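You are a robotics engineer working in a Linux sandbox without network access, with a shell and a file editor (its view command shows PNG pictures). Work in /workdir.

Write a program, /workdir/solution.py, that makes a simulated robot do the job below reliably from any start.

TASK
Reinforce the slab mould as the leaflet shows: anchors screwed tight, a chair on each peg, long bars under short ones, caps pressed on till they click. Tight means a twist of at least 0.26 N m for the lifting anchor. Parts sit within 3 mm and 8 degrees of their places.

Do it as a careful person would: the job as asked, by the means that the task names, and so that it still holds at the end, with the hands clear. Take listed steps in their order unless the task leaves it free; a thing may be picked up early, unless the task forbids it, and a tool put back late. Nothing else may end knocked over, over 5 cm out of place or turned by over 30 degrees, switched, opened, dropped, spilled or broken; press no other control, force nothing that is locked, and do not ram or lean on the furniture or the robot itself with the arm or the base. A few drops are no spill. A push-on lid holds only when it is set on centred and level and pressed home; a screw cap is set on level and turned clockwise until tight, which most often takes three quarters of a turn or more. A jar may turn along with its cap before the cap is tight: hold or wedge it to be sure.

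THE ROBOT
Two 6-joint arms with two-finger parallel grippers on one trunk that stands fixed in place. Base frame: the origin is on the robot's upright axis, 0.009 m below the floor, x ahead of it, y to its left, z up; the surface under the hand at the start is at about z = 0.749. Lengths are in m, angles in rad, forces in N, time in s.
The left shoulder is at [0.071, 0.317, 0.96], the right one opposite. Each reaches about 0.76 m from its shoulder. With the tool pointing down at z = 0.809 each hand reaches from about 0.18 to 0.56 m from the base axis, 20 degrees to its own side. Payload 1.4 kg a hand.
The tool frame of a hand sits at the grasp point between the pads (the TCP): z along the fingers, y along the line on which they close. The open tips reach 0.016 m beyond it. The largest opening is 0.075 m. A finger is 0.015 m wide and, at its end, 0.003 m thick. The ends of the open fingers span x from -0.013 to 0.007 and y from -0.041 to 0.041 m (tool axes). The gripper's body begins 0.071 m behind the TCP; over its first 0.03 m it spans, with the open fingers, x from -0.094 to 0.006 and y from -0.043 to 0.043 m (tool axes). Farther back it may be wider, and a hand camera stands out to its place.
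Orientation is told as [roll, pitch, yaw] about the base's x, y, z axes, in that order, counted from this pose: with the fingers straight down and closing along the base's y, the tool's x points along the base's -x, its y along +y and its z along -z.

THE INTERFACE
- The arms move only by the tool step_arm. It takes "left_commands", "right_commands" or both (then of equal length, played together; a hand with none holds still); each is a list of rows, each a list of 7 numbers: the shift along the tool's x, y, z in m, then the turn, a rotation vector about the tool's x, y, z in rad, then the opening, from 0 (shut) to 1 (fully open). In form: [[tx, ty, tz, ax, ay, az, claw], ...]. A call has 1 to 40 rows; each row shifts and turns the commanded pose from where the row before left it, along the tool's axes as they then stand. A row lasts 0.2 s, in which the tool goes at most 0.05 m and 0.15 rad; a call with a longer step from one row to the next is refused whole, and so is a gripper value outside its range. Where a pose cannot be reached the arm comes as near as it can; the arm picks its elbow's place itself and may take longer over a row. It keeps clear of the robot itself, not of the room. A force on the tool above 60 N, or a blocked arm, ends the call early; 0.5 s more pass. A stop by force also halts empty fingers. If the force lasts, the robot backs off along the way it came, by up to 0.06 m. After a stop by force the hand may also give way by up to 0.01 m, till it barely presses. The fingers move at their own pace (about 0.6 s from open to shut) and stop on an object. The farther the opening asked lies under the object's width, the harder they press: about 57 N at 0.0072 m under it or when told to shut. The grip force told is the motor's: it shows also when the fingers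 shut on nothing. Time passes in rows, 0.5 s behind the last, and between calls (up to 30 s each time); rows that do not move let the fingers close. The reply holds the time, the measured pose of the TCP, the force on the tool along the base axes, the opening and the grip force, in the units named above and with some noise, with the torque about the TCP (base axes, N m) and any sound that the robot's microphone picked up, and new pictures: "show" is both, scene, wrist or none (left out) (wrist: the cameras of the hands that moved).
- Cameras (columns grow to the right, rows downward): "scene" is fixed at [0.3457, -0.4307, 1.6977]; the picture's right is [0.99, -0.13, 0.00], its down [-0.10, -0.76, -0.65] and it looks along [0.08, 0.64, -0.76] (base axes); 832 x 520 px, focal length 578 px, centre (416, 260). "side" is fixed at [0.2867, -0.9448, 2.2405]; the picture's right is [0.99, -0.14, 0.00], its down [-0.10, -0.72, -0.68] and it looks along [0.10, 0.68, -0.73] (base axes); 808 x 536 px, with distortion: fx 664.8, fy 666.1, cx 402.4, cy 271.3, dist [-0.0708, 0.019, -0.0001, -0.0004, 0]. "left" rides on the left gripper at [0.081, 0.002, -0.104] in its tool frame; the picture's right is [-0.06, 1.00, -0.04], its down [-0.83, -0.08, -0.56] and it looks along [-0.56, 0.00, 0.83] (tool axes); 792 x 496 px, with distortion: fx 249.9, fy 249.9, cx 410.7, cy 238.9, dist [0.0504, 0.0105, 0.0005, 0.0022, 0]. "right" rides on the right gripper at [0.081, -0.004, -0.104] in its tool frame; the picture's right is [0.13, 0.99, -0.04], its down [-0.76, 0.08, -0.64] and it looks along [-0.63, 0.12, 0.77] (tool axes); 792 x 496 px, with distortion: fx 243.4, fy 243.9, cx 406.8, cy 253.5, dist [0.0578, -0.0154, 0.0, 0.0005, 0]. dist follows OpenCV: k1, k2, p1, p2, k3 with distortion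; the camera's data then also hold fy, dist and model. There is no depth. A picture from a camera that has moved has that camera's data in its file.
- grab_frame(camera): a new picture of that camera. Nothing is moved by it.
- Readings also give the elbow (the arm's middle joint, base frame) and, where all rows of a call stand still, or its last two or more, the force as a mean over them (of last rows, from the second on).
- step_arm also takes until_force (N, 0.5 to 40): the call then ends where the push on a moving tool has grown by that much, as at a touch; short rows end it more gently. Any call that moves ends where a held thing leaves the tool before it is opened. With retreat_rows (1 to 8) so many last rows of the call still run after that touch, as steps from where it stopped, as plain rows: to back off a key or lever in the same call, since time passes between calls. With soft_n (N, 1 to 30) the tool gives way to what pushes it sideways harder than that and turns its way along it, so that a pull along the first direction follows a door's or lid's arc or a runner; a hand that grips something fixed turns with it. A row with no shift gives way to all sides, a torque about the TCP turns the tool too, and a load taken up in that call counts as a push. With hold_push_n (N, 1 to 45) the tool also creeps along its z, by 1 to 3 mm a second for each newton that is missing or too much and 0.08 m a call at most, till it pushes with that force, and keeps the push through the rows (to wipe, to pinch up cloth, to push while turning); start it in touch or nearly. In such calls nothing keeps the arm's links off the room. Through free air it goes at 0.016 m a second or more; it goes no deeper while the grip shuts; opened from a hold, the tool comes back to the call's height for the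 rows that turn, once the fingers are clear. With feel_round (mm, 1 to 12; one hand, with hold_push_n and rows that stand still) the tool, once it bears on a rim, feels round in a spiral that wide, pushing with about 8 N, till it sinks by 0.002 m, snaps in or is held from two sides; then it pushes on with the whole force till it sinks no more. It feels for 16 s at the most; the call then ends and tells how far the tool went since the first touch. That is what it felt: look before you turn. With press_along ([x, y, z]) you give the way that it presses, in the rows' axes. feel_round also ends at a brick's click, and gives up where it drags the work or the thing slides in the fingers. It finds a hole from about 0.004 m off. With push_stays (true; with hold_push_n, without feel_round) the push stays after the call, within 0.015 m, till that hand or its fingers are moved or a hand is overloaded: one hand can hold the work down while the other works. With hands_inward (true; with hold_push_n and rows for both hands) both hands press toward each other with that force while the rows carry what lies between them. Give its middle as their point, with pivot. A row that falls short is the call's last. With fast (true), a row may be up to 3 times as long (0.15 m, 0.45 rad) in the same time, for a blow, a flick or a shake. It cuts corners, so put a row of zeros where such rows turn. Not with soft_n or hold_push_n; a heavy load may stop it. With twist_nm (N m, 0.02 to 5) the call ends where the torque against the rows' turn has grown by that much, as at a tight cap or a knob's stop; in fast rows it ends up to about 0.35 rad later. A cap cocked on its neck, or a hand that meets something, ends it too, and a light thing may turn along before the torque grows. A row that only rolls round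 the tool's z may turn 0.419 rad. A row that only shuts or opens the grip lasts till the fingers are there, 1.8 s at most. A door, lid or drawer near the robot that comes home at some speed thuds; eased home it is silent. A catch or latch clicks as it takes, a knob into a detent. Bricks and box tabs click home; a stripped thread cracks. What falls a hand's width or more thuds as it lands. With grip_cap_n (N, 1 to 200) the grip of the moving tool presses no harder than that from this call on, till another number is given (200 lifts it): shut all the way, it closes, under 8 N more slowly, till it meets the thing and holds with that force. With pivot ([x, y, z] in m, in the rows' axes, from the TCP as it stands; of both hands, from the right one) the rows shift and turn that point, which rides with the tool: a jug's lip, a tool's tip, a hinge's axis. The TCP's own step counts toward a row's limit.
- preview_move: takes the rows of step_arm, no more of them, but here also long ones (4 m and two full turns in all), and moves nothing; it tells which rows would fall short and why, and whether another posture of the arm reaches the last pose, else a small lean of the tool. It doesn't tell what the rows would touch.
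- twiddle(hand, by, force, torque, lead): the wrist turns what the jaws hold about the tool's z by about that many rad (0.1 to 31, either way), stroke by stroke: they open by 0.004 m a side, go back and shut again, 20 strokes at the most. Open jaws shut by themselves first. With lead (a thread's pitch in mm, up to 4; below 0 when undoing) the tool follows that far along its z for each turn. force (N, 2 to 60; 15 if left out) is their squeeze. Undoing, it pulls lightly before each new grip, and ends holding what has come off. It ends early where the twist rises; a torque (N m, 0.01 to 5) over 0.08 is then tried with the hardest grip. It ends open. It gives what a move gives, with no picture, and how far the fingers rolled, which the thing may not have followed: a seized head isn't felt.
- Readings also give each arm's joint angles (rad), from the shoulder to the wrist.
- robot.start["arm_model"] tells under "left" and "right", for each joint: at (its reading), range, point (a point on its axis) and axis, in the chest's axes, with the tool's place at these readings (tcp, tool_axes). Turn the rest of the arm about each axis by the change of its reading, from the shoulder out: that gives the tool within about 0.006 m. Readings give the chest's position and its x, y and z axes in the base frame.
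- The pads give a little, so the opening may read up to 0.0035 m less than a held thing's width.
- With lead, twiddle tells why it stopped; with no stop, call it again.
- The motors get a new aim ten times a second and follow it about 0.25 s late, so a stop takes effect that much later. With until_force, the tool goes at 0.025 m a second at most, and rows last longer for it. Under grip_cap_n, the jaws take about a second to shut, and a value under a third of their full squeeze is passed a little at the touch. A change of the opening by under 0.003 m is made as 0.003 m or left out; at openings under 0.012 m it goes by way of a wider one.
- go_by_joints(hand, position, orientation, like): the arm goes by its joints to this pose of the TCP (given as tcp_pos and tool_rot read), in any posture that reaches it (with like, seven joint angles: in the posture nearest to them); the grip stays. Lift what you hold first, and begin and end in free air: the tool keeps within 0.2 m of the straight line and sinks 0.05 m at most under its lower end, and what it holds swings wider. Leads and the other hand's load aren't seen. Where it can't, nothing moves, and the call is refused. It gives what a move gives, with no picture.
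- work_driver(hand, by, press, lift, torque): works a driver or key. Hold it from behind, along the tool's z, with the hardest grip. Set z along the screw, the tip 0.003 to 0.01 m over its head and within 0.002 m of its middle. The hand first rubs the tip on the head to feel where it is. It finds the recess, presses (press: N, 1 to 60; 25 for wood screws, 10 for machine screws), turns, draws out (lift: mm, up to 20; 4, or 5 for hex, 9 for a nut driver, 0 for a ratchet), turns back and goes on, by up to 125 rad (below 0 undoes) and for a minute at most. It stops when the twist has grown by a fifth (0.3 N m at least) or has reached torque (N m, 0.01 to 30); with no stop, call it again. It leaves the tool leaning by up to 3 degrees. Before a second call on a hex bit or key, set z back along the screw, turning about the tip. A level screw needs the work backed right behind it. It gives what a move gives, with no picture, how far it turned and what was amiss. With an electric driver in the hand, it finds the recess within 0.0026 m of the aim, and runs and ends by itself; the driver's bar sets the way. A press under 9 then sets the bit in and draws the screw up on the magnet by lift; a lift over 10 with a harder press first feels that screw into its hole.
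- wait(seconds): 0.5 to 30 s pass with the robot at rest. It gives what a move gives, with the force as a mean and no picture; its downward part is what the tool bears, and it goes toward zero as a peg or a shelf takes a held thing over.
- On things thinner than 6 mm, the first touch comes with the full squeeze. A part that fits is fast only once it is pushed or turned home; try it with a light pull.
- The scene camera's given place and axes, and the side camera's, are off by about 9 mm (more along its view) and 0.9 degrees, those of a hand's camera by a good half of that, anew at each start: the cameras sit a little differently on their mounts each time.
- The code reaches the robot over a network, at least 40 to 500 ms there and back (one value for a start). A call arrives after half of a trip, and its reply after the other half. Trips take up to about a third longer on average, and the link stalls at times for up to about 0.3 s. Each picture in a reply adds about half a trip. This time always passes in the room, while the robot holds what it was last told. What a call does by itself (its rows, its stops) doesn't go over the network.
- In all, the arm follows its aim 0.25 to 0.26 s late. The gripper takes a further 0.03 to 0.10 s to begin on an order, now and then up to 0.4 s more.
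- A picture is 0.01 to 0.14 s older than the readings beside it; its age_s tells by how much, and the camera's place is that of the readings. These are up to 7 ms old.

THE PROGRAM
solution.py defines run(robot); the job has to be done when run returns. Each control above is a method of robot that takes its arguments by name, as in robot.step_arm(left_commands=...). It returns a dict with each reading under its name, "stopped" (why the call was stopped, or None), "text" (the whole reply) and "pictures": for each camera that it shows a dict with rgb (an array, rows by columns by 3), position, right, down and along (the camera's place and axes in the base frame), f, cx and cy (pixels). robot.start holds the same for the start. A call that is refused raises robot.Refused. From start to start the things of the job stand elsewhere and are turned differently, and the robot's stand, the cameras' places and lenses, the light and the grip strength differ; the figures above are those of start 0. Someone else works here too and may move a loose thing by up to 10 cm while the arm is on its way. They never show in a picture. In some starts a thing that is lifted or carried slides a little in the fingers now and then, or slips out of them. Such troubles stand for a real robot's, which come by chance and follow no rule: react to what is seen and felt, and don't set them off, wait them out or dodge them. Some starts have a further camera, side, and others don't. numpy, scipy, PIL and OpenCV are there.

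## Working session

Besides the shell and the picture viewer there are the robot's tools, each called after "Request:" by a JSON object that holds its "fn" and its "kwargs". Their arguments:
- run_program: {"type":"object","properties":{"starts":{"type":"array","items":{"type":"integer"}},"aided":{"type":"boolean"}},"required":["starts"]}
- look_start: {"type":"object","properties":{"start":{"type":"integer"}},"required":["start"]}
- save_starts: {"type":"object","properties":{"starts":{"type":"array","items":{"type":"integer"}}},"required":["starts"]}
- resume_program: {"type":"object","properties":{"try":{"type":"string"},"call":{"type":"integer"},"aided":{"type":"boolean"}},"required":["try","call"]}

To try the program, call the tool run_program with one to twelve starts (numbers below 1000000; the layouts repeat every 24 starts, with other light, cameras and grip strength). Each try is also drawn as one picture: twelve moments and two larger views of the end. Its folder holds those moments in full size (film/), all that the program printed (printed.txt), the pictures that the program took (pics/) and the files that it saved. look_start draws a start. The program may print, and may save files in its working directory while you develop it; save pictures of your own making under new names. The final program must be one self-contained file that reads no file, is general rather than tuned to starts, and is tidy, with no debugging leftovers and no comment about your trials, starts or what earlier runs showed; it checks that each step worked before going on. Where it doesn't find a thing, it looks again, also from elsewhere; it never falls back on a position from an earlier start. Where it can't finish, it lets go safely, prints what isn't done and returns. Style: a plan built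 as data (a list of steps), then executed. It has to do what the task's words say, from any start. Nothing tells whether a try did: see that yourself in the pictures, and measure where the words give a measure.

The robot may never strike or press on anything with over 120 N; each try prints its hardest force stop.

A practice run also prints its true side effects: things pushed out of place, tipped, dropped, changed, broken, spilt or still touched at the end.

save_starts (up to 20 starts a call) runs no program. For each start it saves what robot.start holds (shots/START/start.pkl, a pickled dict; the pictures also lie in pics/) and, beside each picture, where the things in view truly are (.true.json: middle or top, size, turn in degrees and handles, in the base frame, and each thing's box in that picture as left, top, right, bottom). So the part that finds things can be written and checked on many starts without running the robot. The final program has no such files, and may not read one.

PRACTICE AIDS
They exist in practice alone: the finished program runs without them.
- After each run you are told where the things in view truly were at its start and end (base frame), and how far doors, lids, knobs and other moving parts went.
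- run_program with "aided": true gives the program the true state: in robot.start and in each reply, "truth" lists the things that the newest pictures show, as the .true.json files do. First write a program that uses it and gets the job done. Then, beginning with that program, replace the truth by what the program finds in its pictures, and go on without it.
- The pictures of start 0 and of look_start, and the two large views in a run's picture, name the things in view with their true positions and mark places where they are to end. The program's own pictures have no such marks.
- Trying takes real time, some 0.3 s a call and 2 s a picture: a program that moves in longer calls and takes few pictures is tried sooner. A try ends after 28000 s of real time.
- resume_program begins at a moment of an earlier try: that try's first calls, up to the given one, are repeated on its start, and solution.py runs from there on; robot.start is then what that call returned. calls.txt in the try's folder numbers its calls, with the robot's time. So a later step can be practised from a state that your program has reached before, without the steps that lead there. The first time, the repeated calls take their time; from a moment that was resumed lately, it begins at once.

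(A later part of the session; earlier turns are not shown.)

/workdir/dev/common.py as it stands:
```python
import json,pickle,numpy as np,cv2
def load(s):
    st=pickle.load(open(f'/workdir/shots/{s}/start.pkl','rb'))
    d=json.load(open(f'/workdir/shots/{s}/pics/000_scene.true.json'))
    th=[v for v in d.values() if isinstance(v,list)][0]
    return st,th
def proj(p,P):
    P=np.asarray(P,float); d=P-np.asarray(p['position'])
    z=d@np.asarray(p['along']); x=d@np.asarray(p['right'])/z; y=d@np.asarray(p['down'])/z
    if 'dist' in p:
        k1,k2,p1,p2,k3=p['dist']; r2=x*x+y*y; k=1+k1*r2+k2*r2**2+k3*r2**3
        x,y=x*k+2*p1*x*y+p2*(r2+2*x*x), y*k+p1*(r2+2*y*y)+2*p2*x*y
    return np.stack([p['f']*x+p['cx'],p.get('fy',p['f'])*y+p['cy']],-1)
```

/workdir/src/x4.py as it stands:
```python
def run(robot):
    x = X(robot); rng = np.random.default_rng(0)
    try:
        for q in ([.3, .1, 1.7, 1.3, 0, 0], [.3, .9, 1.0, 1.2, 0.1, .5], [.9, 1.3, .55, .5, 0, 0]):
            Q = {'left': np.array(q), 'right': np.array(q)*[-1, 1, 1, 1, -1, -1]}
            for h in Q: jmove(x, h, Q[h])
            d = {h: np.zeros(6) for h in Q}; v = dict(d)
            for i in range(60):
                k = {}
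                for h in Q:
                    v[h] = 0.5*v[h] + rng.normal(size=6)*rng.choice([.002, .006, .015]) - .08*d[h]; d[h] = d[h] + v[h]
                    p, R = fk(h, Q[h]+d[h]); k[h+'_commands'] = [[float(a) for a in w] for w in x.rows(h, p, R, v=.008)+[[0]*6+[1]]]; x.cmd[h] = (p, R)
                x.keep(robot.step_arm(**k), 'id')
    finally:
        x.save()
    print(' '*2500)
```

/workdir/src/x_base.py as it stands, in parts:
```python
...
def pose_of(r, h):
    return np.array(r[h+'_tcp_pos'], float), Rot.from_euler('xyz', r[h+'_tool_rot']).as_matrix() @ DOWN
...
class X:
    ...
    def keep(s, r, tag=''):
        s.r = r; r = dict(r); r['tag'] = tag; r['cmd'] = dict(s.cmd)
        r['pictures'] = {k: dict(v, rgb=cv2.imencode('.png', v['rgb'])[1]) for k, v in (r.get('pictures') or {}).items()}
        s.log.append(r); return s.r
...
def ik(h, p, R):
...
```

```bash
cd /workdir; cat dev/errfit.py dev/errm.py dev/fing.py dev/shp.py dev/e1.py
```

```text
from align import *
def chain(h,q):
    A=Rz(q[0]); P=[SH[h]]; ax=[A[:,2]]; p=SH[h]+A@[.02,0,0]; P+=[p]; ax+=[A[:,1]]
    A=A@Ry(q[1]); p=p+A@[0,0,L1]; P+=[p]; ax+=[A[:,1]]
    A=A@Ry(q[2]-np.pi/2); p=p+A@[.245,0,.06]; P+=[p]; ax+=[A[:,1]]
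    A=A@Ry(q[3]); p=p+A@[.074,0,0]; P+=[p]; ax+=[A[:,2]]
    A=A@Rz(q[4]); P+=[p]; ax+=[A[:,0]]; A=A@Rx(q[5])@R0
    P=np.array(P);ax=np.array(ax)
    M=[(1,(P[1]+P[2])/2,1.24),(2,(P[2]+P[3])/2,.85),(3,P[4],.46),(4,P[4]+A@[0,0,.02],.35),(5,P[4]+A@[0,0,.07],.55)]
    tau=np.array([sum(ax[j]@np.cross(c-P[j],[0,0,-9.8*m]) for k,c,m in M if k>=j) for j in range(6)])
    return P,ax,tau
if __name__=='__main__':
 for run in sys.argv[1:]:
  V,S=aligned(run)
  for h in('left','right'):
    W=[p for p in V if p['h']==h]; Q=np.array([ik(h,*p['tool']) for p in W]); Qc=np.array([ik(h,*p['cmd']) for p in W])
    tau=np.array([chain(h,q)[2] for q in Q]); dirn=np.sign(np.diff(Qc,axis=0,prepend=Qc[:1]))
    tp,tR=W[0]['tool']; mc=np.mean([p['tool'][1].T@(p['nom'][0]-p['tool'][0]) for p in W],0); mR=Rot.from_matrix([p['tool'][1].T@p['nom'][1] for p in W]).mean().as_matrix()
    Q=np.array([ik(h,p['tool'][0],p['nom'][1]@mR.T) for p in W])
    for name,sel in(('off',[]),('off+sag',[18,19,20,21]),('+dir',list(range(18,28))),('+sgn',list(range(18,22))+[28,29]),('all',list(range(18,30)))):
      idx=list(range(18))+sel
      def f(y):
        x=np.zeros(30);x[idx]=y; r=[]
        for p,q,t,d in zip(W,Q,tau,dirn):
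            qq=q+x[:6]+np.r_[0,x[18:22],0]*t+x[22:28]*d+np.r_[0,0,0,x[28:30],0]*np.tanh(t/0.1)
            a,R=fk(h,qq); C=a+R@(mc+x[6:9]); Rc=R@rotm(x[9:12])@mR
            G=rotm(x[15:18]); C=G@(C-[.4,0,.75])+[.4,0,.75]+x[12:15]; Rc=G@Rc
            A=Rz(q[0]).T
            r+=[*(A@(C-p['position'])/.0003),*(A@rotv(Rc@axes(p).T)/.001)]
        return np.r_[r,x[:12]/.03,x[12:15]/.001,x[15:18]/.003,x[18:]/.02]
      s=least_squares(f,np.zeros(len(idx))); r=s.fun[:len(W)*6].reshape(-1,6)
      print(run,h,name,'rms mm',np.round(r[:,:3].std(0)*.3,2),'mrad',np.round(r[:,3:].std(0),2))
    print('   off',np.round(s.x[:6]*1e3,1),'mount',np.round(s.x[6:12]*1e3,1),'glob',np.round(s.x[12:18]*1e3,1),'\n   sag',np.round(s.x[18:22]*1e3,1),'dir',np.round(s.x[22:28]*1e3,1),'sgn',np.round(s.x[28:]*1e3,1))
from align import *
for run in sys.argv[1:]:
  V,S=aligned(run)
  for p in V[::2]:
    tp,tR=p['tool']; C,R=p['nom']; dR=axes(p)@R.T; tt=p['position']+dR@(tp-C); q=ik(p['h'],tp,tR); A=Rz(q[0]).T
    print(p['h'][0],np.round(q,2),'dTCP',np.round(A@(tt-tp)*1000,1),'dR',np.round(np.degrees(A@rotv(dR)),2))
from align import *
from common import load
import os
# camera sets: list of (mount C,R in tool frame, intr, [(gap, feature image)])
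def warm(rgb):
    f=rgb.astype(np.float32); g=np.median(f[440:490,340:450].reshape(-1,3),0); f=f/g*g.mean()
    return f[...,0]-f[...,2]
sets=[]
for run in('005_start5','005_start6','005_start10'):
    V=views(run)
    for h in('left','right'):
        W=[p for p in V if p['h']==h]; tp,tR=W[0]['tool']
        mc=np.mean([p['tool'][1].T@(p['position']-p['tool'][0]) for p in W],0); mR=Rot.from_matrix([p['tool'][1].T@axes(p) for p in W]).mean().as_matrix()
        G={}
        for p in W: G.setdefault(round(p['gap']/.0107),[]).append(p)
        sets.append(dict(name=(run,h),cam=setpose(W[0],mc,mR),ims=[(np.mean([p['gap'] for p in g]),np.mean([warm(p['rgb']) for p in g],0)) for g in G.values()]))
for s in sorted(map(int,os.listdir('../shots'))):
    if s in(5,6,10): continue
    st,_=load(s)
    for h in('left','right'):
        p=st['pictures'][h]; tp,tR=pose_of(st,h)
        sets.append(dict(name=(s,h),cam=setpose(p,tR.T@(p['position']-tp),tR.T@axes(p)),ims=[(.075,cv2.GaussianBlur(warm(p['rgb']),(0,0),.7))]))
ZA=np.array([15,10,5,0,-5,-10,-20,-30,-40,-50,-57.]); ZB=np.array([14,8,0,-10,-20.])
g=np.r_[2,2.7,3.5,4.5,5.7,7.3,11,15,19,23,26, -8,-11,-15,-22,-30, 6,6, 0, 16, 4]
def curves(g,gap):
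    out=[]
    for s in(-1,1):
        z=np.arange(14,-57,-1.); A=np.c_[np.interp(-z,[-16,60],g[16:18]),s*(gap*500+np.interp(-z,-ZA,g[:11])),z]; out.append((A,s))
        if gap>.03:
            z=np.arange(13,-20,-1.); B=np.c_[np.interp(-z,-ZB,g[11:16]),z*0+s*(gap*500+g[18]),z]; out.append((B,-s))
        y=np.linspace(.5,1.5,4); out.append((np.c_[y*0+g[20],s*(gap*500+y),y*0+g[19]],s))
    return out
def px(S,x,P): return proj(S['cam'],(P/1000-S['cam']['position']-x[:3]/1000)@rotm(x[3:]/1000)+S['cam']['position'])-.5
X=np.zeros((len(sets),6))
for it,L in enumerate([25,20,14,10,7,5,4,3,3,3,3]):
    n=len(g)+X.size; H=np.zeros((n,n)); b=np.zeros(n); allr=[]
    for k,S in enumerate(sets):
        for gap,im in S['ims']:
            cs=curves(g,gap); U=[px(S,X[k],c) for c,_ in cs]; N=[]
            for u,(c,s) in zip(U,cs):
                t=np.gradient(u,axis=0); t/=np.linalg.norm(t,axis=1)[:,None]; N.append(s*np.c_[t[:,1],-t[:,0]])
            U=np.vstack(U);N=np.vstack(N); o=np.arange(-L-2,L+2.1,.25); Q=(U[:,None]+N[:,None]*o[None,:,None]).astype(np.float32)
            pr=cv2.remap(im,Q[...,0],Q[...,1],cv2.INTER_LINEAR); gr=np.gradient(cv2.GaussianBlur(pr,(25,1),3),axis=1); gr[:,:8]=0;gr[:,-8:]=0
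            j=(gr*(np.roll(pr,8,1)<10)).argmax(1); i=np.arange(len(j)); j=np.clip(j,8,len(o)-9)
            for _ in range(4): j=np.clip(j+np.sign(gr[i,j+1]-gr[i,j-1]).astype(int)*(np.maximum(gr[i,j+1],gr[i,j-1])>gr[i,j]),8,len(o)-9)
            good=(pr[i,j+8]>18)&(pr[i,j-8]<10); d=o[j]
            f=lambda g,x:((np.vstack([px(S,x,c) for c,_ in curves(g,gap)])-U)*N).sum(1)
            J=np.array([f(g+e*.01,X[k])*100 for e in np.eye(len(g))]+[f(g,X[k]+e*.01)*100 for e in np.eye(6)]).T
            w=good/(1+(d/(L/4))**2)/(.5+L/10)**2*(1 if k<6 else .2); idx=np.r_[np.arange(len(g)),len(g)+6*k+np.arange(6)]
            H[np.ix_(idx,idx)]+=J.T@(J*w[:,None]); b[idx]+=J.T@(w*d); allr+=list(d[good])
    if it==0: g0=g.copy()
    pw=np.r_[np.ones(len(g))/(3 if it>1 else .2)**2,np.tile([1/3**2]*3+[1/5**2]*3,len(sets))]; pw[19]=100;pw[18]=100
    dx=np.linalg.solve(H+np.diag(pw),b-pw*np.r_[g-g0,X.ravel()]); g=g+dx[:len(g)]; X+=dx[len(g):].reshape(-1,6)
print(len(allr),np.median(np.abs(allr))); print(np.round(g,2)); print(np.round(X[:6],1)); print(X.mean(0),X.std(0))
pickle.dump({S['name']:(S['cam']['position']+x[:3]/1000,rotm(x[3:]/1000)@axes(S['cam'])) for S,x in zip(sets,X)},open('mounts.pkl','wb'))
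T=[]
for k in(0,3):
    gap,im=sets[k]['ims'][0]; im=cv2.cvtColor(cv2.resize(np.clip(im*3+30,0,255).astype(np.uint8),None,fx=3,fy=3),cv2.COLOR_GRAY2BGR)
    for c,_ in curves(g,gap):
        for u in px(sets[k],X[k],c): cv2.circle(im,tuple(np.round(u*3+1).astype(int).tolist()),1,(0,0,255),-1)
    T.append(im[600:1100,500:1900])
cv2.imwrite('../v/a.png',np.vstack(T))
from align import *
from ortho import handmask
def ring(r,z,n=24): a=np.arange(n)*2*np.pi/n; return np.c_[r*np.cos(a),r*np.sin(a),np.full(n,z)]
def lathe(*rz): return np.vstack([ring(r,z) for r,z in rz])
def chair(g):
    rf,hf,rb,hb,w,h1,h2,rt,wt=g; P=[lathe((rf,0),(rf,hf)),lathe((rb,hf),(rb,hb))]
    def sec(r,w,z):
        a=np.linspace(np.arcsin(w/r),np.arccos(w/r),5); return np.vstack([np.c_[r*np.cos(a),r*np.sin(a),a*0+z],[w,w,z]])
    pr=np.vstack([sec(rb,w,hb),sec(rb,w,h1),sec(rt,wt,h2)])
    return P+[pr@Rz(k*np.pi/2).T for k in range(4)]
def cap(g): return [lathe((g[0],0),(g[0],g[1]),(g[2],g[3]))]
def anchor(g): return [lathe((g[0],0),(g[0],g[1])),lathe((g[2],g[1]),(g[2],g[3]))]
def outline(p,pieces,step=1.5):
    uvs=[proj(p,v)-.5 for v in pieces]; m=np.zeros(p['rgb'].shape[:2],np.uint8); out=[]; o=0
    for uv in uvs:
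        a=cv2.convexHull(uv.astype(np.float32),returnPoints=False).ravel(); b=np.roll(a,-1)
        cv2.fillConvexPoly(m,np.round(uv[a]*16).astype(np.int32),1,8,4)
        e=uv[b]-uv[a]; L=np.linalg.norm(e,axis=1); c=np.r_[0,np.cumsum(L)]; s=np.arange(step/2,c[-1],step); k=np.searchsorted(c,s)-1; t=(s-c[k])/L[k]
        out.append(np.c_[a[k]+o,b[k]+o,t,e[k,1]/L[k],-e[k,0]/L[k]]); o+=len(uv)
    out=np.vstack(out); I,J=out[:,:2].T.astype(int); t=out[:,2:3]; N=out[:,3:]; Vv=np.vstack(pieces); U=proj(p,Vv[I]*(1-t)+Vv[J]*t)-.5
    g=np.ones(len(U),bool)
    for d in(1.3,2.5):
        Q=(U+N*d).astype(np.float32); g&=cv2.remap(m|(1-p['free']),Q[None,:,0],Q[None,:,1],0,borderValue=1)[0]==0
    return I[g],J[g],t[g],N[g],U[g]
def search(im,U,N,L):
    o=np.arange(-L-2,L+2.1,.25); Q=(U[:,None]+N[:,None]*o[None,:,None]).astype(np.float32)
    pr=cv2.remap(im,Q[...,0],Q[...,1],cv2.INTER_LINEAR); gr=np.gradient(cv2.GaussianBlur(pr,(25,1),2.5),axis=1)
    j=gr[:,8:-8].argmax(1)+8; i=np.arange(len(j)); return o[j],pr[i,j+8]-pr[i,j-8],pr[i,j-8]
def fit(items,x,sig,Ls=(4,3,2,2,2),minc=12):
    x0=x.copy()
    for L in Ls:
        H=np.diag(1/sig**2); b=-(x-x0)/sig**2; R=[]
        for p,im,model in items:
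            I,J,t,N,U=outline(p,model(x))
            if len(I)<4: continue
            d,c,ins=search(im,U,N,L)
            def f(x): Vv=np.vstack(model(x)); return ((proj(p,Vv[I]*(1-t)+Vv[J]*t)-.5-U)*N).sum(1)
            Jm=np.array([f(x+e*s*1e-3)/(s*1e-3) for e,s in zip(np.eye(len(x)),sig)]).T
            w=(c>minc)/(1+(d/(L/4))**2)/.5**2; H+=Jm.T@(Jm*w[:,None]); b+=Jm.T@(w*d); R+=list(d[c>minc])
        x=x+np.linalg.solve(H,b)
    return x,np.median(np.abs(R)),len(R)
def prep(V):
    for p in V:
        if 'nom' not in p: p['nom']=(p['position'],axes(p))
        f=p['rgb'].astype(np.float32); g=np.median(f[440:490,340:450].reshape(-1,3),0); f=f/g*g.mean()
        p['warm']=f[...,0]-f[...,2]; p['dark']=1.5*f[...,0]-f[...,2]; p['red']=f[...,1]-.8*f[...,0]; p['free']=handmask(p)
def vis(p,P,dmax=.4):
    e=P-p['position']; uv=proj(p,P)
    return np.linalg.norm(e)<dmax and e@p['along']>.05 and 20<uv[0]<770 and 20<uv[1]<400 and p['free'][int(uv[1]),int(uv[0])]
def tile(p,pieces,S=260,draw=True):
    uv=proj(p,np.vstack(pieces))-.5; c=(uv.max(0)+uv.min(0))/2; k=S/((uv.max(0)-uv.min(0)).max()*1.25+6)
    im=cv2.warpAffine(p['rgb'],np.array([[k,0,S/2-k*c[0]],[0,k,S/2-k*c[1]]]),(S,S),flags=cv2.INTER_CUBIC); im=(255*(im/255.)**.6).astype(np.uint8)
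    if draw:
        for u in outline(p,pieces)[4]: cv2.circle(im,tuple(np.round((u-c)*k+S/2).astype(int).tolist()),1,(0,255,255),-1)
    return im[...,::-1]
if __name__=='__main__':
    V,S=aligned('005_start10'); prep(V); zt=.738; s=.304/.313/1000; T=[]
    th=V[0]['truth']
    def show(items,x):
        it=sorted(items,key=lambda a:np.linalg.norm(a[0]['position']-a[2](x)[0][0]))[:6]; T.append(np.hstack([tile(p,m(x)) for p,_,m in (it*6)[:6]]))
    items=[]; ch=[t for t in th if t['name']=='bar chair']; ch=[ch[2],ch[4]]
    for k,t in enumerate(ch):
        m=lambda x,k=k,t=t:[v*s@Rz(np.radians(t['yaw'])).T+[*(t['centre'][:2]+x[9+2*k:11+2*k]/1000),zt] for v in chair(x[:9])]
        items+=[(p,p['dark'],m) for p in V if vis(p,np.array(t['centre'])) and p['position'][1]<.0]
    x,r,n=fit(items,np.r_[20.7,4,16.5,20,5.6,40,47.2,15.5,9,np.zeros(4)],np.r_[np.ones(9)*2,np.ones(4)]); print('chair',x,r,n); show(items,x)
    from common import load
    sc=load(10)[0]['pictures']['scene']
    for a,b in(((456,371),(486,342)),((472,471),(497,441))):
        D=norm_rays(sc,[a,b])@axes(sc).T; P=sc['position']+D*((zt+.014-sc['position'][2])/D[:,2:]); c=P.mean(0); e=P[1]-P[0]
        m=lambda x:[(v*s)@(Rz(x[6])@Ry(np.pi/2-np.arctan((x[2]-x[0])/x[1]))).T+[x[4],x[5],zt+x[0]*s] for v in anchor(x[:4])]
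        items=[(p,p['warm'],m) for p in V if vis(p,c,.5) and p['position'][1]<.0]
        x=np.r_[13,50,17,56,P[0,:2],np.arctan2(e[1],e[0])]
        x,r,n=fit(items,x,np.r_[.01,.01,.01,.01,.02,.02,.3],Ls=(16,12,10,8,6,4)); x,r,n=fit(items,x,np.r_[3,3,3,3,.02,.02,.3]); print('anchor',x,r,n); show(items,x)
    items=[]
    for i in(-1,0,1):
      for j in(-1,1):
        m=lambda x,i=i,j=j:[(lathe((x[5],0),(x[5],x[6]),(x[7],x[8]))+[j*x[3],i*x[4],0])*s@Rz(x[2]).T+[x[0],x[1],zt+.0205]]
        items+=[(p,p['warm'],m) for p in V if vis(p,np.array([.4042+j*.059,.0715+i*.107,.76]),.3) and abs(p['position'][0]-.4)<.2 and abs(p['position'][1]-.07)<.25]
    n0=len(items)
    for i in(-1,1):
        m=lambda x,i=i:[(lathe((x[9],0),(x[9],x[10]))+[0,i*x[11],0])*s@Rz(x[2]).T+[x[0],x[1],zt+.0205]]
        items+=[(p,p['warm'],m) for p in V if vis(p,np.array([.4042,.0715+i*.053,.76]),.3)]
    x,r,n=fit(items,np.r_[.4042,.0715,0,61,110,3.5,5,1,10,5.5,10,55],np.r_[.002,.002,.01,np.ones(9)*2],minc=30); print('pegs',x,r,n); show(items[:n0],x); show(items[n0:],x)
    cv2.imwrite('../v/a.png',np.vstack(T))
from shp import *
import shp
from errfit import chain
exec(open('../src/x_cal.py').read())
def calviews(run):
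    V=views(run); prep(V); out=[]
    for p in V:
        a,A=true_pose(p['h'],*p['tool']); c=CAL[p['h']]; q=setpose(p,a+A@c[12:15],A@rotm(c[15:18])); q['T']=(a,A); out.append(q)
    return out
def search2(im,U,N,L):
    o=np.arange(-L-2,L+2.1,.25); Q=(U[:,None]+N[:,None]*o[None,:,None]).astype(np.float32)
    pr=cv2.remap(im,Q[...,0],Q[...,1],cv2.INTER_LINEAR); g=np.gradient(cv2.GaussianBlur(pr,(25,1),2.5),axis=1)
    gr=np.abs(g.mean(2))+1.5*(g[...,0]-g[...,2])
    j=gr[:,8:-8].argmax(1)+8; i=np.arange(len(j)); return o[j],gr[i,j]*10,0
if __name__=='__main__':
    D=[];T=[]
    for run in('005_start5','005_start6','005_start10'):
        D=[];T=[]
        for r in pickle.load(open(f'../runs/{run}/log.pkl','rb'))[2:]:
            for h in r['pictures']:
                if h not in SH: continue
                p,R=pose_of(r,h); q=ik(h,p,R); P,ax,_=chain(h,q)
                T.append(np.cross(ax,p-P)@r[h+'_wrist_force']+ax@r[h+'_wrist_torque']); D.append(q-ik(h,*r['cmd'][h]))
        D=np.array(D);T=np.array(T); print((D*T).sum(0)/(D*D).sum(0),[round(float(np.corrcoef(D[:,i],T[:,i])[0,1]),2) for i in range(6)],'\n',np.abs(D).mean(0)*1e3,D.mean(0)*1e3,np.abs(D).max(0)*1e3)
    V=calviews('006_start10'); s=.304/.313/1000; zt=.738; shp.search=search2
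    anc=lambda g:[lathe((g[0]-1,0),(g[0],1),(g[0],g[1])),lathe((g[0],g[1]),(g[2],g[3]),(g[2],g[4]),(g[2]-1,g[4]+1))]
    m1=lambda x:[v*s@(Rz(x[7])@Ry(np.pi/2-np.arctan((x[2]-x[0])/x[3]))).T+[x[5],x[6],zt+x[0]*s+x[10]] for v in anc(x)]
    m2=lambda x:[v*s+[x[8],x[9],zt+x[11]] for v in anc(x)]
    it=[(V[i],V[i]['rgb'].astype(np.float32),m) for i,m in((0,m1),(1,m1),(7,m2),(8,m2),(9,m2))]
    x=np.r_[12,47,17,51,55,.3221,-.4312,.5166,.445,-.301,0,0]
    x,r,n=fit(it,x,np.r_[np.ones(5)*.01,.01,.01,.1,.01,.01,.001,.001],Ls=(14,10,8,6,4,3)); x,r,n=fit(it,x,np.r_[np.ones(5)*2,.01,.01,.1,.01,.01,.001,.001]); print(x,r,n)
    cv2.imwrite('../v/a.png',np.hstack([tile(p,m(x),320) for p,_,m in it]))
```

View /workdir/start0/pics/000_scene.png

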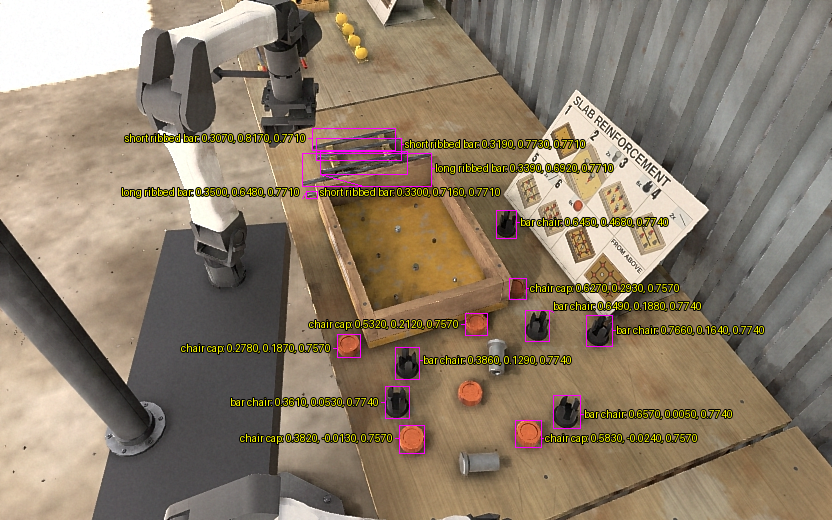

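View /workdir/v/leaf0.png

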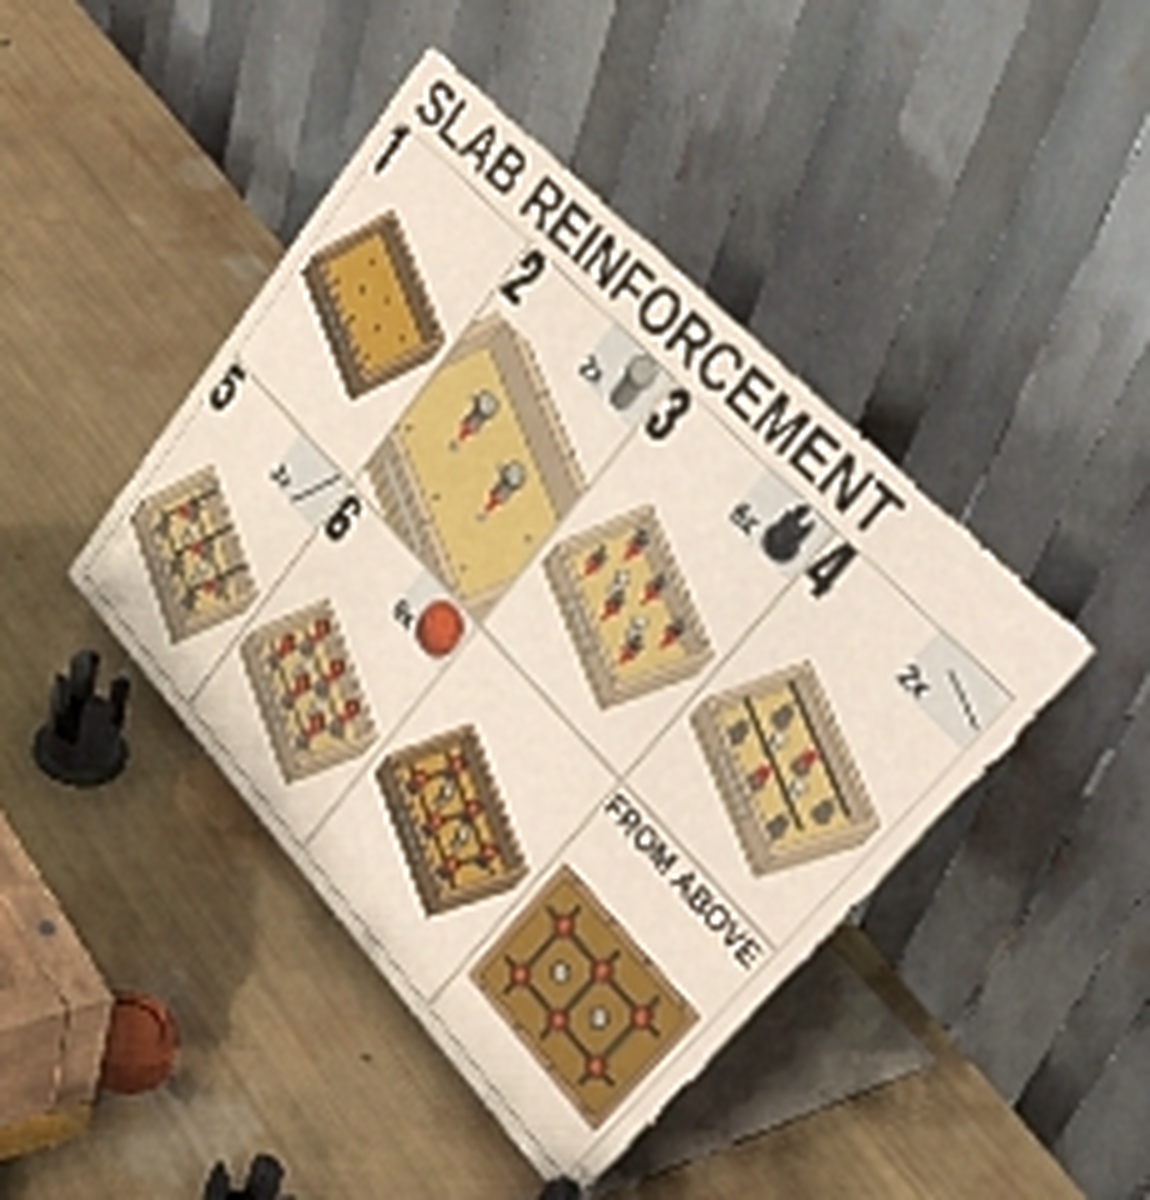

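```bash
cd /workdir; python - <<'E'
s=open('src/x4.py').read()
s=s.replace("                x.keep(robot.step_arm(**k), 'id')","                n = max(map(len, k.values())); k = {a: b+[[0.]*6+[1.]]*(n-len(b)) for a, b in k.items()}\n                x.keep(robot.step_arm(**k), 'id')")
open('src/x4.py','w').write(s)
E
cat src/x_base.py src/x4.py > solution.py; cat runs/008_start10/calls.txt | cut -c1-200 | tail -20
```

```text
15 46.6 s step_arm
16 47.9 s go_by_joints
17 50.9 s step_arm
18 54.1 s step_arm
19 55.9 s step_arm
20 58.2 s step_arm
21 59.4 s go_by_joints
22 63.8 s step_arm
23 66.2 s step_arm
24 68.3 s step_arm
25 70.5 s step_arm
26 72.8 s step_arm
27 75.2 s step_arm
28 76.9 s step_arm
29 79.6 s step_arm
30 97.2 s step_arm
31 129.8 s twiddle
32 130.1 s grab_frame
33 156.0 s twiddle
34 156.3 s grab_frame
```

Request:
{"fn": "run_program", "kwargs": {"starts": [10,5], "aided": true}}

```text
start 10: the program ran to its end; ended at 274 s after 192 calls; force stops 0; side effects: none; picture: runs/010_start10/film.png
truly, at the start (base frame, m): bar chair middle [0.587, -0.092, 0.761], turned -123.0 degrees; bar chair middle [0.691, -0.235, 0.761], turned -152.0 degrees; bar chair middle [0.534, -0.18, 0.761], turned 110.0 degrees; bar chair middle [0.51, -0.402, 0.761], turned -21.0 degrees; bar chair middle [0.268, -0.155, 0.761], turned 79.0 degrees; bar chair middle [0.64, -0.372, 0.761], turned -77.0 degrees; short ribbed bar middle [0.402, 0.482, 0.758], turned -90.0 degrees; short ribbed bar middle [0.402, 0.443, 0.758], turned -90.0 degrees; short ribbed bar middle [0.402, 0.404, 0.758], turned -90.0 degrees; long ribbed bar middle [0.402, 0.364, 0.758], turned -90.0 degrees; long ribbed bar middle [0.402, 0.325, 0.758], turned -90.0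 degrees; chair cap middle [0.211, -0.036, 0.746], turned -106.0 degrees; chair cap middle [0.565, -0.012, 0.746], turned -86.0 degrees; chair cap middle [0.21, -0.143, 0.746], turned 177.0 degrees; chair cap middle [0.404, -0.193, 0.746], turned -13.0 degrees; chair cap middle [0.34, -0.181, 0.746], turned -121.0 degrees
truly, at the end (base frame, m): bar chair middle [0.587, -0.092, 0.761], turned -123.0 degrees; bar chair middle [0.691, -0.235, 0.761], turned -152.0 degrees; bar chair middle [0.534, -0.18, 0.761], turned 110.0 degrees; bar chair middle [0.51, -0.402, 0.761], turned -21.0 degrees; bar chair middle [0.268, -0.155, 0.761], turned 79.0 degrees; bar chair middle [0.64, -0.372, 0.761], turned -77.0 degrees; short ribbed bar middle [0.402, 0.482, 0.758], turned -90.0 degrees; short ribbed bar middle [0.402, 0.443, 0.758], turned -90.0 degrees; short ribbed bar middle [0.402, 0.404, 0.758], turned -90.0 degrees; long ribbed bar middle [0.402, 0.364, 0.758], turned -90.0 degrees; long ribbed bar middle [0.402, 0.325, 0.758], turned -90.0 degrees; chair cap middle [0.211, -0.036, 0.746], turned -106.0 degrees; chair cap middle [0.565, -0.012, 0.746], turned -86.0 degrees; chair cap middle [0.21, -0.143, 0.746], turned 177.0 degrees; chair cap middle [0.404, -0.193, 0.746], turned -13.0 degrees; chair cap middle [0.34, -0.181, 0.746], turned -121.0 degrees

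start 5: the program ran to its end; ended at 235 s after 192 calls; force stops 0; side effects: none; picture: runs/010_start5/film.png
truly, at the start (base frame, m): bar chair middle [0.581, 0.042, 0.762], turned 20.0 degrees; bar chair middle [0.628, -0.013, 0.762], turned 41.0 degrees; bar chair middle [0.45, -0.507, 0.762], turned 90.0 degrees; bar chair middle [0.249, -0.306, 0.762], turned 108.0 degrees; bar chair middle [0.606, -0.281, 0.762], turned 0.0 degrees; bar chair middle [0.274, -0.382, 0.762], turned 56.0 degrees; short ribbed bar middle [0.368, 0.406, 0.759], turned -85.0 degrees; short ribbed bar middle [0.371, 0.364, 0.759], turned -85.0 degrees; short ribbed bar middle [0.375, 0.323, 0.759], turned -85.0 degrees; long ribbed bar middle [0.378, 0.282, 0.759], turned -85.0 degrees; long ribbed bar middle [0.381, 0.24, 0.759], turned -85.0 degrees; chair cap middle [0.662, -0.41, 0.746], turned -95.0 degrees; chair cap middle [0.414, -0.231, 0.746], turned 122.0 degrees; chair cap middle [0.394, -0.37, 0.746], turned -102.0 degrees; chair cap middle [0.619, -0.161, 0.746], turned 163.0 degrees; chair cap middle [0.438, -0.333, 0.746], turned 77.0 degrees
truly, at the end (base frame, m): bar chair middle [0.581, 0.042, 0.762], turned 20.0 degrees; bar chair middle [0.628, -0.013, 0.762], turned 41.0 degrees; bar chair middle [0.45, -0.507, 0.762], turned 90.0 degrees; bar chair middle [0.249, -0.306, 0.762], turned 108.0 degrees; bar chair middle [0.606, -0.281, 0.762], turned 0.0 degrees; bar chair middle [0.274, -0.382, 0.762], turned 56.0 degrees; short ribbed bar middle [0.368, 0.406, 0.759], turned -85.0 degrees; short ribbed bar middle [0.371, 0.364, 0.759], turned -85.0 degrees; short ribbed bar middle [0.375, 0.323, 0.759], turned -85.0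 degrees; long ribbed bar middle [0.378, 0.282, 0.759], turned -85.0 degrees; long ribbed bar middle [0.381, 0.24, 0.759], turned -85.0 degrees; chair cap middle [0.662, -0.41, 0.746], turned -95.0 degrees; chair cap middle [0.414, -0.231, 0.746], turned 122.0 degrees; chair cap middle [0.394, -0.37, 0.746], turned -102.0 degrees; chair cap middle [0.619, -0.161, 0.746], turned 163.0 degrees; chair cap middle [0.438, -0.333, 0.746], turned 77.0 degrees
```

```bash
cd /workdir/dev; cat > plot.py <<'E'
import numpy as np,cv2
def panel(series,W=700,H=170,title='',xy=False):
    im=np.full((H,W,3),255,np.uint8); cols=[(200,0,0),(0,0,220),(0,150,0),(0,150,200),(150,0,150),(0,0,0)]
    if not xy: series=[(np.arange(len(s)),np.asarray(s)) for s in series]
    X=np.concatenate([s[0] for s in series]);Y=np.concatenate([s[1] for s in series]); x0,x1,y0,y1=X.min(),X.max()+1e-9,Y.min(),Y.max()+1e-9
    f=lambda x,y:np.c_[5+(x-x0)/(x1-x0)*(W-10),H-5-(y-y0)/(y1-y0)*(H-22)].astype(np.int32)
    if y0<0<y1: cv2.polylines(im,[f(np.array([x0,x1]),np.zeros(2))],0,(190,190,190))
    if x0<0<x1: cv2.polylines(im,[f(np.zeros(2),np.array([y0,y1]))],0,(190,190,190))
    for (x,y),c in zip(series,cols):
        P=f(np.asarray(x),np.asarray(y))
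        if not xy: cv2.polylines(im,[P],0,c,1,cv2.LINE_AA)
        for p in P: cv2.circle(im,tuple(p.tolist()),2,c,-1)
    cv2.putText(im,f'{title} y[{y0:.3g},{y1:.3g}] x[{x0:.3g},{x1:.3g}]',(4,12),0,.42,(0,0,0)); cv2.rectangle(im,(0,0),(W-1,H-1),(0,0,0)); return im
E
cat > fr.py <<'E'
from sfm import *
from plot import panel
C=[]
for run,h in(('010_start10','left'),('010_start5','right')):
    L=[r for r in pickle.load(open(f'../runs/{run}/log.pkl','rb')) if r['tag']=='id'][60:120]
    Q=np.array([ik(h,*pose_of(r,h)) for r in L]);Qc=np.array([ik(h,*r['cmd'][h]) for r in L]); m=Qc.mean(0)
    C.append(np.vstack([panel([(Qc-m)[:,j]*1e3,(Q-m)[:,j]*1e3],title=f'J{j+1}') for j in range(6)]))
cv2.imwrite('../v/a.png',np.hstack(C))
E
python fr.py
```

```text
(no output)
```

View /workdir/v/a.png

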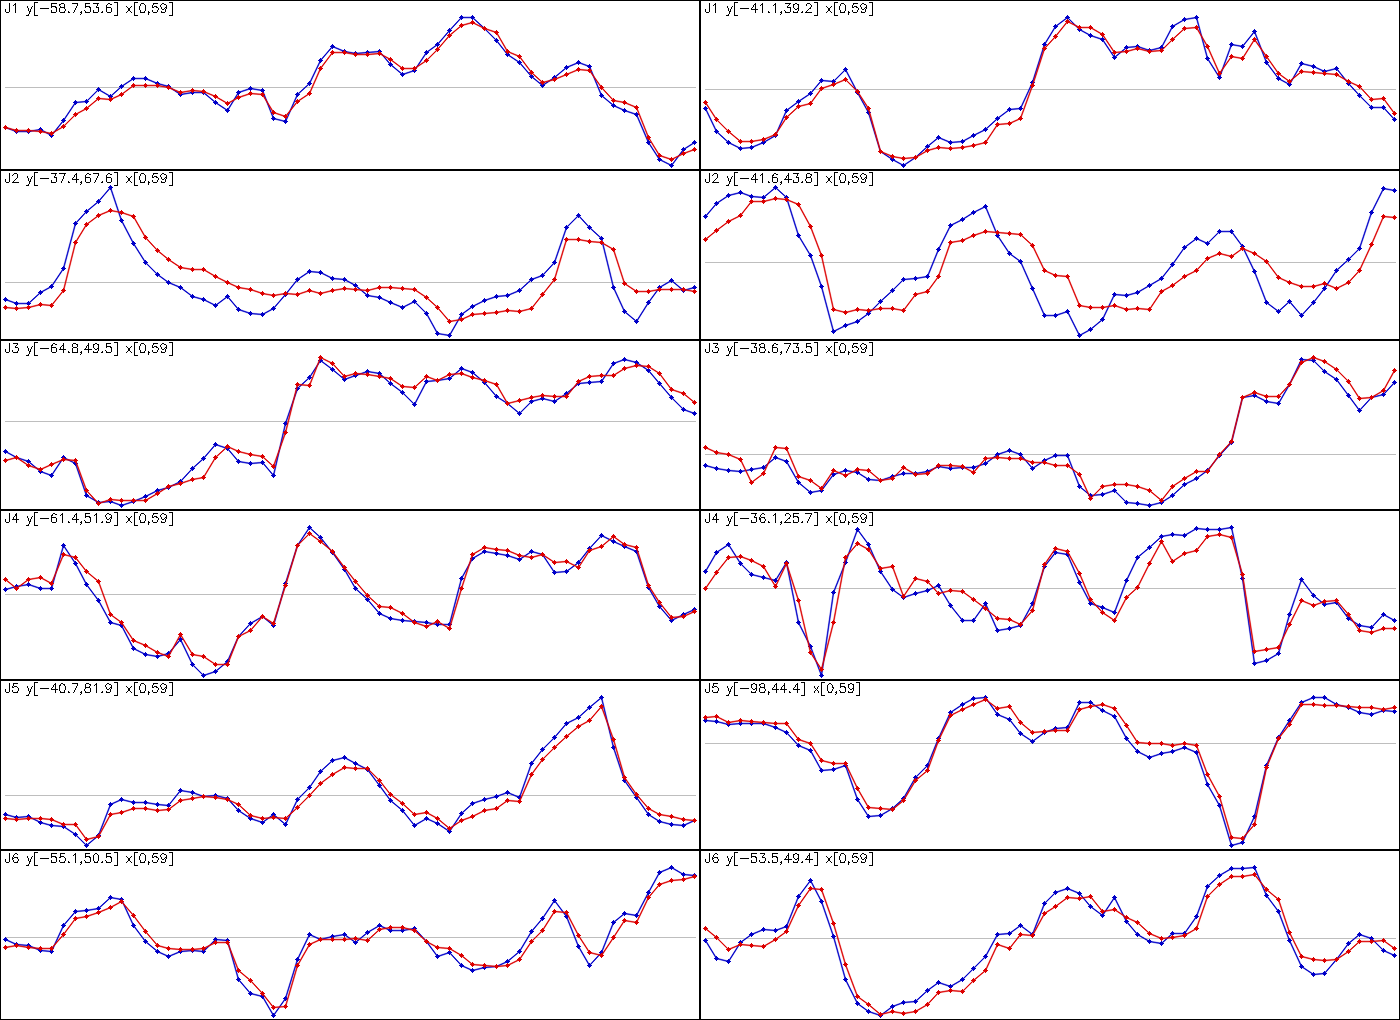

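```bash
cd /workdir; cat > src/y_base.py <<'E'
import pickle, time
import numpy as np, cv2
from scipy.spatial.transform import Rotation as Rot
np.set_printoptions(precision=4, suppress=True, linewidth=160)
DOWN = np.diag([-1.0, 1.0, -1.0]); UP = np.array([0, 0, 1.])
def rotm(v): return cv2.Rodrigues(np.array(v, float))[0]
def rotv(R): return Rot.from_matrix(R).as_rotvec()
def Rz(a): return rotm([0, 0, a])
def Ry(a): return rotm([0, a, 0])
def Rx(a): return rotm([a, 0, 0])
def frame(p=(0, 0, 0), R=np.eye(3)):
    T = np.eye(4); T[:3, :3] = R; T[:3, 3] = p; return T
inv = np.linalg.inv
def aim(yaw, tilt=0.0, roll=0.0): return Rz(yaw) @ Ry(-tilt) @ Rz(roll) @ DOWN
SH = {'left': np.array([0.06, 0.3, 0.96]), 'right': np.array([0.06, -0.3, 0.96])}
LO = np.array([-2.5, -1.536, 0.24, -1.536, -1.536, -2.059]); HI = np.array([2.5, 2.059, 3.054, 1.536, 1.536, 2.059])
R0 = np.array([[0, 0, 1.], [0, 1, 0], [-1, 0, 0]])
L1, L2, BEND = 0.264, np.hypot(0.245, 0.06), np.arctan2(0.06, 0.245)
KP = np.array([80, 80, 80, 10, 10, 10.])
def fk(h, q):
    A = Rz(q[0]); p = SH[h] + A @ [0.02, 0, 0]
    A = A @ Ry(q[1]); p = p + A @ [0, 0, L1]
    A = A @ Ry(q[2]-np.pi/2); p = p + A @ [0.245, 0, 0.06]
    A = A @ Ry(q[3]); p = p + A @ [0.074, 0, 0]
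    A = A @ Rz(q[4]) @ Rx(q[5]) @ R0
    return frame(p + A @ [0.044, 0, 0.1664], A)
def ik(h, T):
    p, R = T[:3, 3], T[:3, :3]
    W = p - R @ [0.044, 0, 0.1664] - SH[h]; a = np.arctan2(W[1], W[0])
    M = Rz(-a) @ R @ R0.T
    b = np.arcsin(M[1, 0]); P = np.arctan2(-M[2, 0], M[0, 0]); c = np.arctan2(-M[1, 2], M[1, 1])
    u = np.hypot(W[0], W[1]) - 0.02 - 0.074*np.cos(P); v = W[2] + 0.074*np.sin(P)
    ce = (u*u+v*v-L1*L1-L2*L2)/(2*L1*L2)
    if abs(ce) > 1: return None
    e = np.arccos(ce); q2 = np.arctan2(u, v) - np.arctan2(L2*np.sin(e), L1+L2*ce)
    return np.array([a, q2, e+BEND, P-q2-e-BEND+np.pi/2, b, c])
def ok(q, m=0.05): return q is not None and np.all(q > LO+m) and np.all(q < HI-m) and q[2] > 0.45
def jac(h, q, at=np.zeros(3)):
    T = fk(h, q) @ frame(at); J = []
    for e in np.eye(6)*1e-5:
        U = fk(h, q+e) @ frame(at); J.append(np.r_[U[:3, 3]-T[:3, 3], rotv(U[:3, :3] @ T[:3, :3].T)]*1e5)
    return np.array(J).T
CAL = {'left': [0.00154, 0.0078, 0.00589, -0.0073, -0.01198, 0.03312, -1e-05, -0.0011, -0.00254, 0.00816, -0.01762, 0.00038, 0.08563, 0.01353, -0.10515, -0.42752, -0.52745, 1.52513], 'right': [-0.00275, 0.00955, 0.00557, -0.00621, 0.00224, -0.05651, -0.00078, 0.00184, -0.0021, -0.00687, -0.01777, -0.00069, 0.06919, -0.01035, -0.09853, -0.49024, -0.49462, 1.44602]}
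LOG = []
def extra(r): return [l for l in r['text'].split('\n') if not l.startswith(('t:', 'left_', 'right_', 'chest', 'left joints', 'right joints'))]
class Arm:
    def __init__(s, robot, h):
        s.robot, s.h = robot, h; c = np.array(CAL[h]); s.off = c[:6]
        s.base = frame(SH[h]+c[6:9], rotm(c[9:12])) @ frame(-SH[h]); s.cmd = None; s.take(robot.start); s.cmd = s.read
        s.claw = 0 if s.r[h+'_grasp_force'] > 5 else s.r[h+'_finger_gap']/.075; s.bias = np.zeros(6); s.goal = s.T
    def take(s, r, tag=''):
        s.r = r; h = s.h; s.read = frame(r[h+'_tcp_pos'], Rot.from_euler('xyz', r[h+'_tool_rot']).as_matrix() @ DOWN)
        s.q = ik(h, s.read); s.T = s.base @ fk(h, s.q+s.off)
        LOG.append(dict(r, tag=tag, h=h, T=s.T, cmd={h: s.cmd}, pictures={k: dict(v, rgb=cv2.imencode('.png', v['rgb'])[1]) for k, v in (r.get('pictures') or {}).items()}))
    def joints(s, T):
        q = ik(s.h, inv(s.base) @ T); assert ok(q), (q, T); return q - s.off
    def sync(s):
        T = s.read; s.take(s.robot.go_by_joints(hand=s.h, position=s.r[s.h+'_tcp_pos'], orientation=s.r[s.h+'_tool_rot'])); s.cmd = T; s.bias *= 0
    def play(s, qs, tag='', still=0, **k):
        rows = []
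        for q in qs:
            q0 = ik(s.h, s.cmd); D = inv(s.cmd) @ fk(s.h, q)
            n = int(max(np.linalg.norm(D[:3, 3])/.035, np.linalg.norm(rotv(D[:3, :3]))/.135, np.abs(q-q0)[:5].max()/.06))+1
            for i in range(n):
                T = fk(s.h, q0+(q-q0)*(i+1)/n); D = inv(s.cmd) @ T; s.cmd = T; rows.append([*D[:3, 3], *rotv(D[:3, :3]), s.claw])
        rows += [[0]*6+[s.claw]]*still
        for i in range(0, len(rows), 40):
            s.take(s.robot.step_arm(**{s.h+'_commands': np.array(rows[i:i+40], float).tolist()}, **(k if i+40 >= len(rows) else {})), tag)
            if i+40 < len(rows) and extra(s.r): print('!!', extra(s.r))
        s.report(tag)
    def report(s, tag):
        r, h = s.r, s.h; f = lambda v, n=1: np.round(v, n).tolist()
        print(len(LOG)-1, tag, 'z %.1f' % (s.T[2, 3]*1e3), f((s.T-s.goal)[:3, 3]*1e3), f(np.degrees(rotv(s.T[:3, :3] @ s.goal[:3, :3].T))), 'F', r[h+'_wrist_force'], r[h+'_wrist_torque'], 'g', r[h+'_finger_gap'], r[h+'_grasp_force'], extra(r) or '')
    def go(s, T, tag='go', **k):
        s.goal = T; s.bias *= 0; s.play([s.joints(T)], tag, **k)
    def line(s, T, tag='line', v=.02, gain=0, F=None, **k):
        A = s.goal; w = rotv(A[:3, :3].T @ T[:3, :3]); n = int(max(np.linalg.norm((T-A)[:3, 3])/v, np.linalg.norm(w)/.12))+1
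        qs = [s.joints(frame(A[:3, 3]+(T-A)[:3, 3]*t, A[:3, :3] @ rotm(w*t))) for t in np.arange(1, n+1)/n]; s.goal = T
        s.play([q+s.bias+(0 if F is None else jac(s.h, q).T @ F/KP) for q in qs], tag, **k)
        e = np.r_[(T-s.T)[:3, 3], rotv(T[:3, :3] @ s.T[:3, :3].T)]
        s.bias = s.bias + np.linalg.solve(jac(s.h, s.q), e*gain)
    def grip(s, w, tag='grip', **k):
        s.claw = w/.075; s.play([], tag, still=2, **k)
    def descend(s, T, hs, **k):
        for z in hs: s.line(frame(UP*z) @ T, 'desc', v=.01, gain=.8, **(k if z == hs[-1] else {}))
zt = .738; S = .304/.313
def run(robot):
    try: main(robot)
    finally: pickle.dump(LOG, open('log.pkl', 'wb')); print(' '*2600)
E
cat > src/y1.py <<'E'
def main(robot):
    a = Arm(robot, 'right'); a.sync()
    P = np.array([.4036, .018, zt+.0205+.009+.051]); y0 = .75+1.5; XY = np.array([.7, .7, 0, .7, .7, 0])
    a.go(frame(P+UP*.045, aim(.75))); a.line(frame(P+UP*.045, aim(y0)))
    a.descend(frame(P, aim(y0)), [.03, .02, .014, .01, .007, .005, .003, 0])
    for f in (2, 4, 6): a.line(a.goal, 'push', gain=XY, F=np.r_[0, 0, -f, 0, 0, 0])
    for k in range(8):
        for i in range(4):
            P[2] = a.T[2, 3]; a.line(frame(P, aim(y0-.75*(i+1))), 'turn', gain=XY*.5, F=np.r_[0, 0, -5, 0, 0, 0], **({'show': 'wrist'} if i == 3 else {}))
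            if abs(rotv(a.T[:3, :3] @ a.goal[:3, :3].T)[2]) > .1: return
        a.line(a.goal, 'relax'); a.grip(.06); a.bias *= 0
        a.line(frame(P+UP*.01, aim(y0)), 'back'); a.descend(frame(P, aim(y0)), [.006, .003, 0, 0], show='wrist'); a.grip(0)
E
cat src/y_base.py src/y1.py > solution.py
```

```text
(no output)
```

Request:
{"fn": "resume_program", "kwargs": {"try": "runs/008_start10", "call": 22}}

```text
start 10: the program crashed; ended at 65 s after 1 calls; force stops 0; side effects: slab anchor0 is still touched; picture: runs/011_start10/film.png
truly, at the start (base frame, m): bar chair middle [0.587, -0.092, 0.761], turned -123.0 degrees; bar chair middle [0.691, -0.235, 0.761], turned -152.0 degrees; bar chair middle [0.534, -0.18, 0.761], turned 110.0 degrees; bar chair middle [0.51, -0.402, 0.761], turned -21.0 degrees; bar chair middle [0.268, -0.155, 0.761], turned 79.0 degrees; bar chair middle [0.64, -0.372, 0.761], turned -77.0 degrees; short ribbed bar middle [0.402, 0.482, 0.758], turned -90.0 degrees; short ribbed bar middle [0.402, 0.443, 0.758], turned -90.0 degrees; short ribbed bar middle [0.402, 0.404, 0.758], turned -90.0 degrees; long ribbed bar middle [0.402, 0.364, 0.758], turned -90.0 degrees; long ribbed bar middle [0.402, 0.325, 0.758], turned -90.0 degrees; chair cap middle [0.211, -0.036, 0.746], turned -106.0 degrees; chair cap middle [0.565, -0.012, 0.746], turned -86.0 degrees; chair cap middle [0.21, -0.143, 0.746], turned 177.0 degrees; chair cap middle [0.404, -0.193, 0.746], turned -13.0 degrees; chair cap middle [0.34, -0.181, 0.746], turned -121.0 degrees
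truly, at the end (base frame, m): bar chair middle [0.587, -0.092, 0.761], turned -123.0 degrees; bar chair middle [0.691, -0.235, 0.761], turned -152.0 degrees; bar chair middle [0.534, -0.18, 0.761], turned 110.0 degrees; bar chair middle [0.51, -0.402, 0.761], turned -21.0 degrees; bar chair middle [0.268, -0.155, 0.761], turned 79.0 degrees; bar chair middle [0.64, -0.372, 0.761], turned -77.0 degrees; short ribbed bar middle [0.402, 0.482, 0.758], turned -90.0 degrees; short ribbed bar middle [0.402, 0.443, 0.758], turned -90.0 degrees; short ribbed bar middle [0.402, 0.404, 0.758], turned -90.0 degrees; long ribbed bar middle [0.402, 0.364, 0.758], turned -90.0 degrees; long ribbed bar middle [0.402, 0.325, 0.758], turned -90.0 degrees; chair cap middle [0.211, -0.036, 0.746], turned -106.0 degrees; chair cap middle [0.565, -0.012, 0.746], turned -86.0 degrees; chair cap middle [0.21, -0.143, 0.746], turned 177.0 degrees; chair cap middle [0.404, -0.193, 0.746], turned -13.0 degrees; chair cap middle [0.34, -0.181, 0.746], turned -121.0 degrees
                                                                                                                                                                                                                                                                                                                                                                                                                                                                                                                                                                                                                                                                                                                                                                                                                                                                                                                                                                                                                                                                                                                                                                                                                                                                                                                                                                                    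                                                                                                                     
Traceback (most recent call last):
  File "solution.py", line 88, in run
    try: main(robot)
         ~~~~^^^^^^^
  File "solution.py", line 93, in main
    a.go(frame(P+UP*.045, aim(.75))); a.line(frame(P+UP*.045, aim(y0)))
    ~~~~^^^^^^^^^^^^^^^^^^^^^^^^^^^^
  File "solution.py", line 75, in go
    s.goal = T; s.bias *= 0; s.play([s.joints(T)], tag, **k)
                                     ~~~~~~~~^^^
  File "solution.py", line 56, in joints
    q = ik(s.h, inv(s.base) @ T); assert ok(q), (q, T); return q - s.off
                                         ~~^^^
AssertionError: (array([ 0.7417,  1.1759,  0.4753,  1.4988,  0.0171, -0.0091]), array([[-0.7317, -0.6816,  0.    ,  0.4036],
       [-0.6816,  0.7317,  0.    ,  0.018 ],
       [ 0.    ,  0.    , -1.    ,  0.8635],
       [ 0.    ,  0.    ,  0.    ,  1.    ]]))
```

```bash
cd /workdir; sed -i 's/P+UP\*.045, aim(.75))); a.line(frame(P+UP\*.045/P+UP*.025, aim(.75))); a.line(frame(P+UP*.025/; s/\[.03, .02, .014/[.025, .02, .014/' src/y1.py; sed -i 's/def ok(q, m=0.05)/def ok(q, m=0.02)/; s/q\[2\] > 0.45/q[2] > 0.4/' src/y_base.py; cat src/y_base.py src/y1.py > solution.py
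```

```text
(no output)
```

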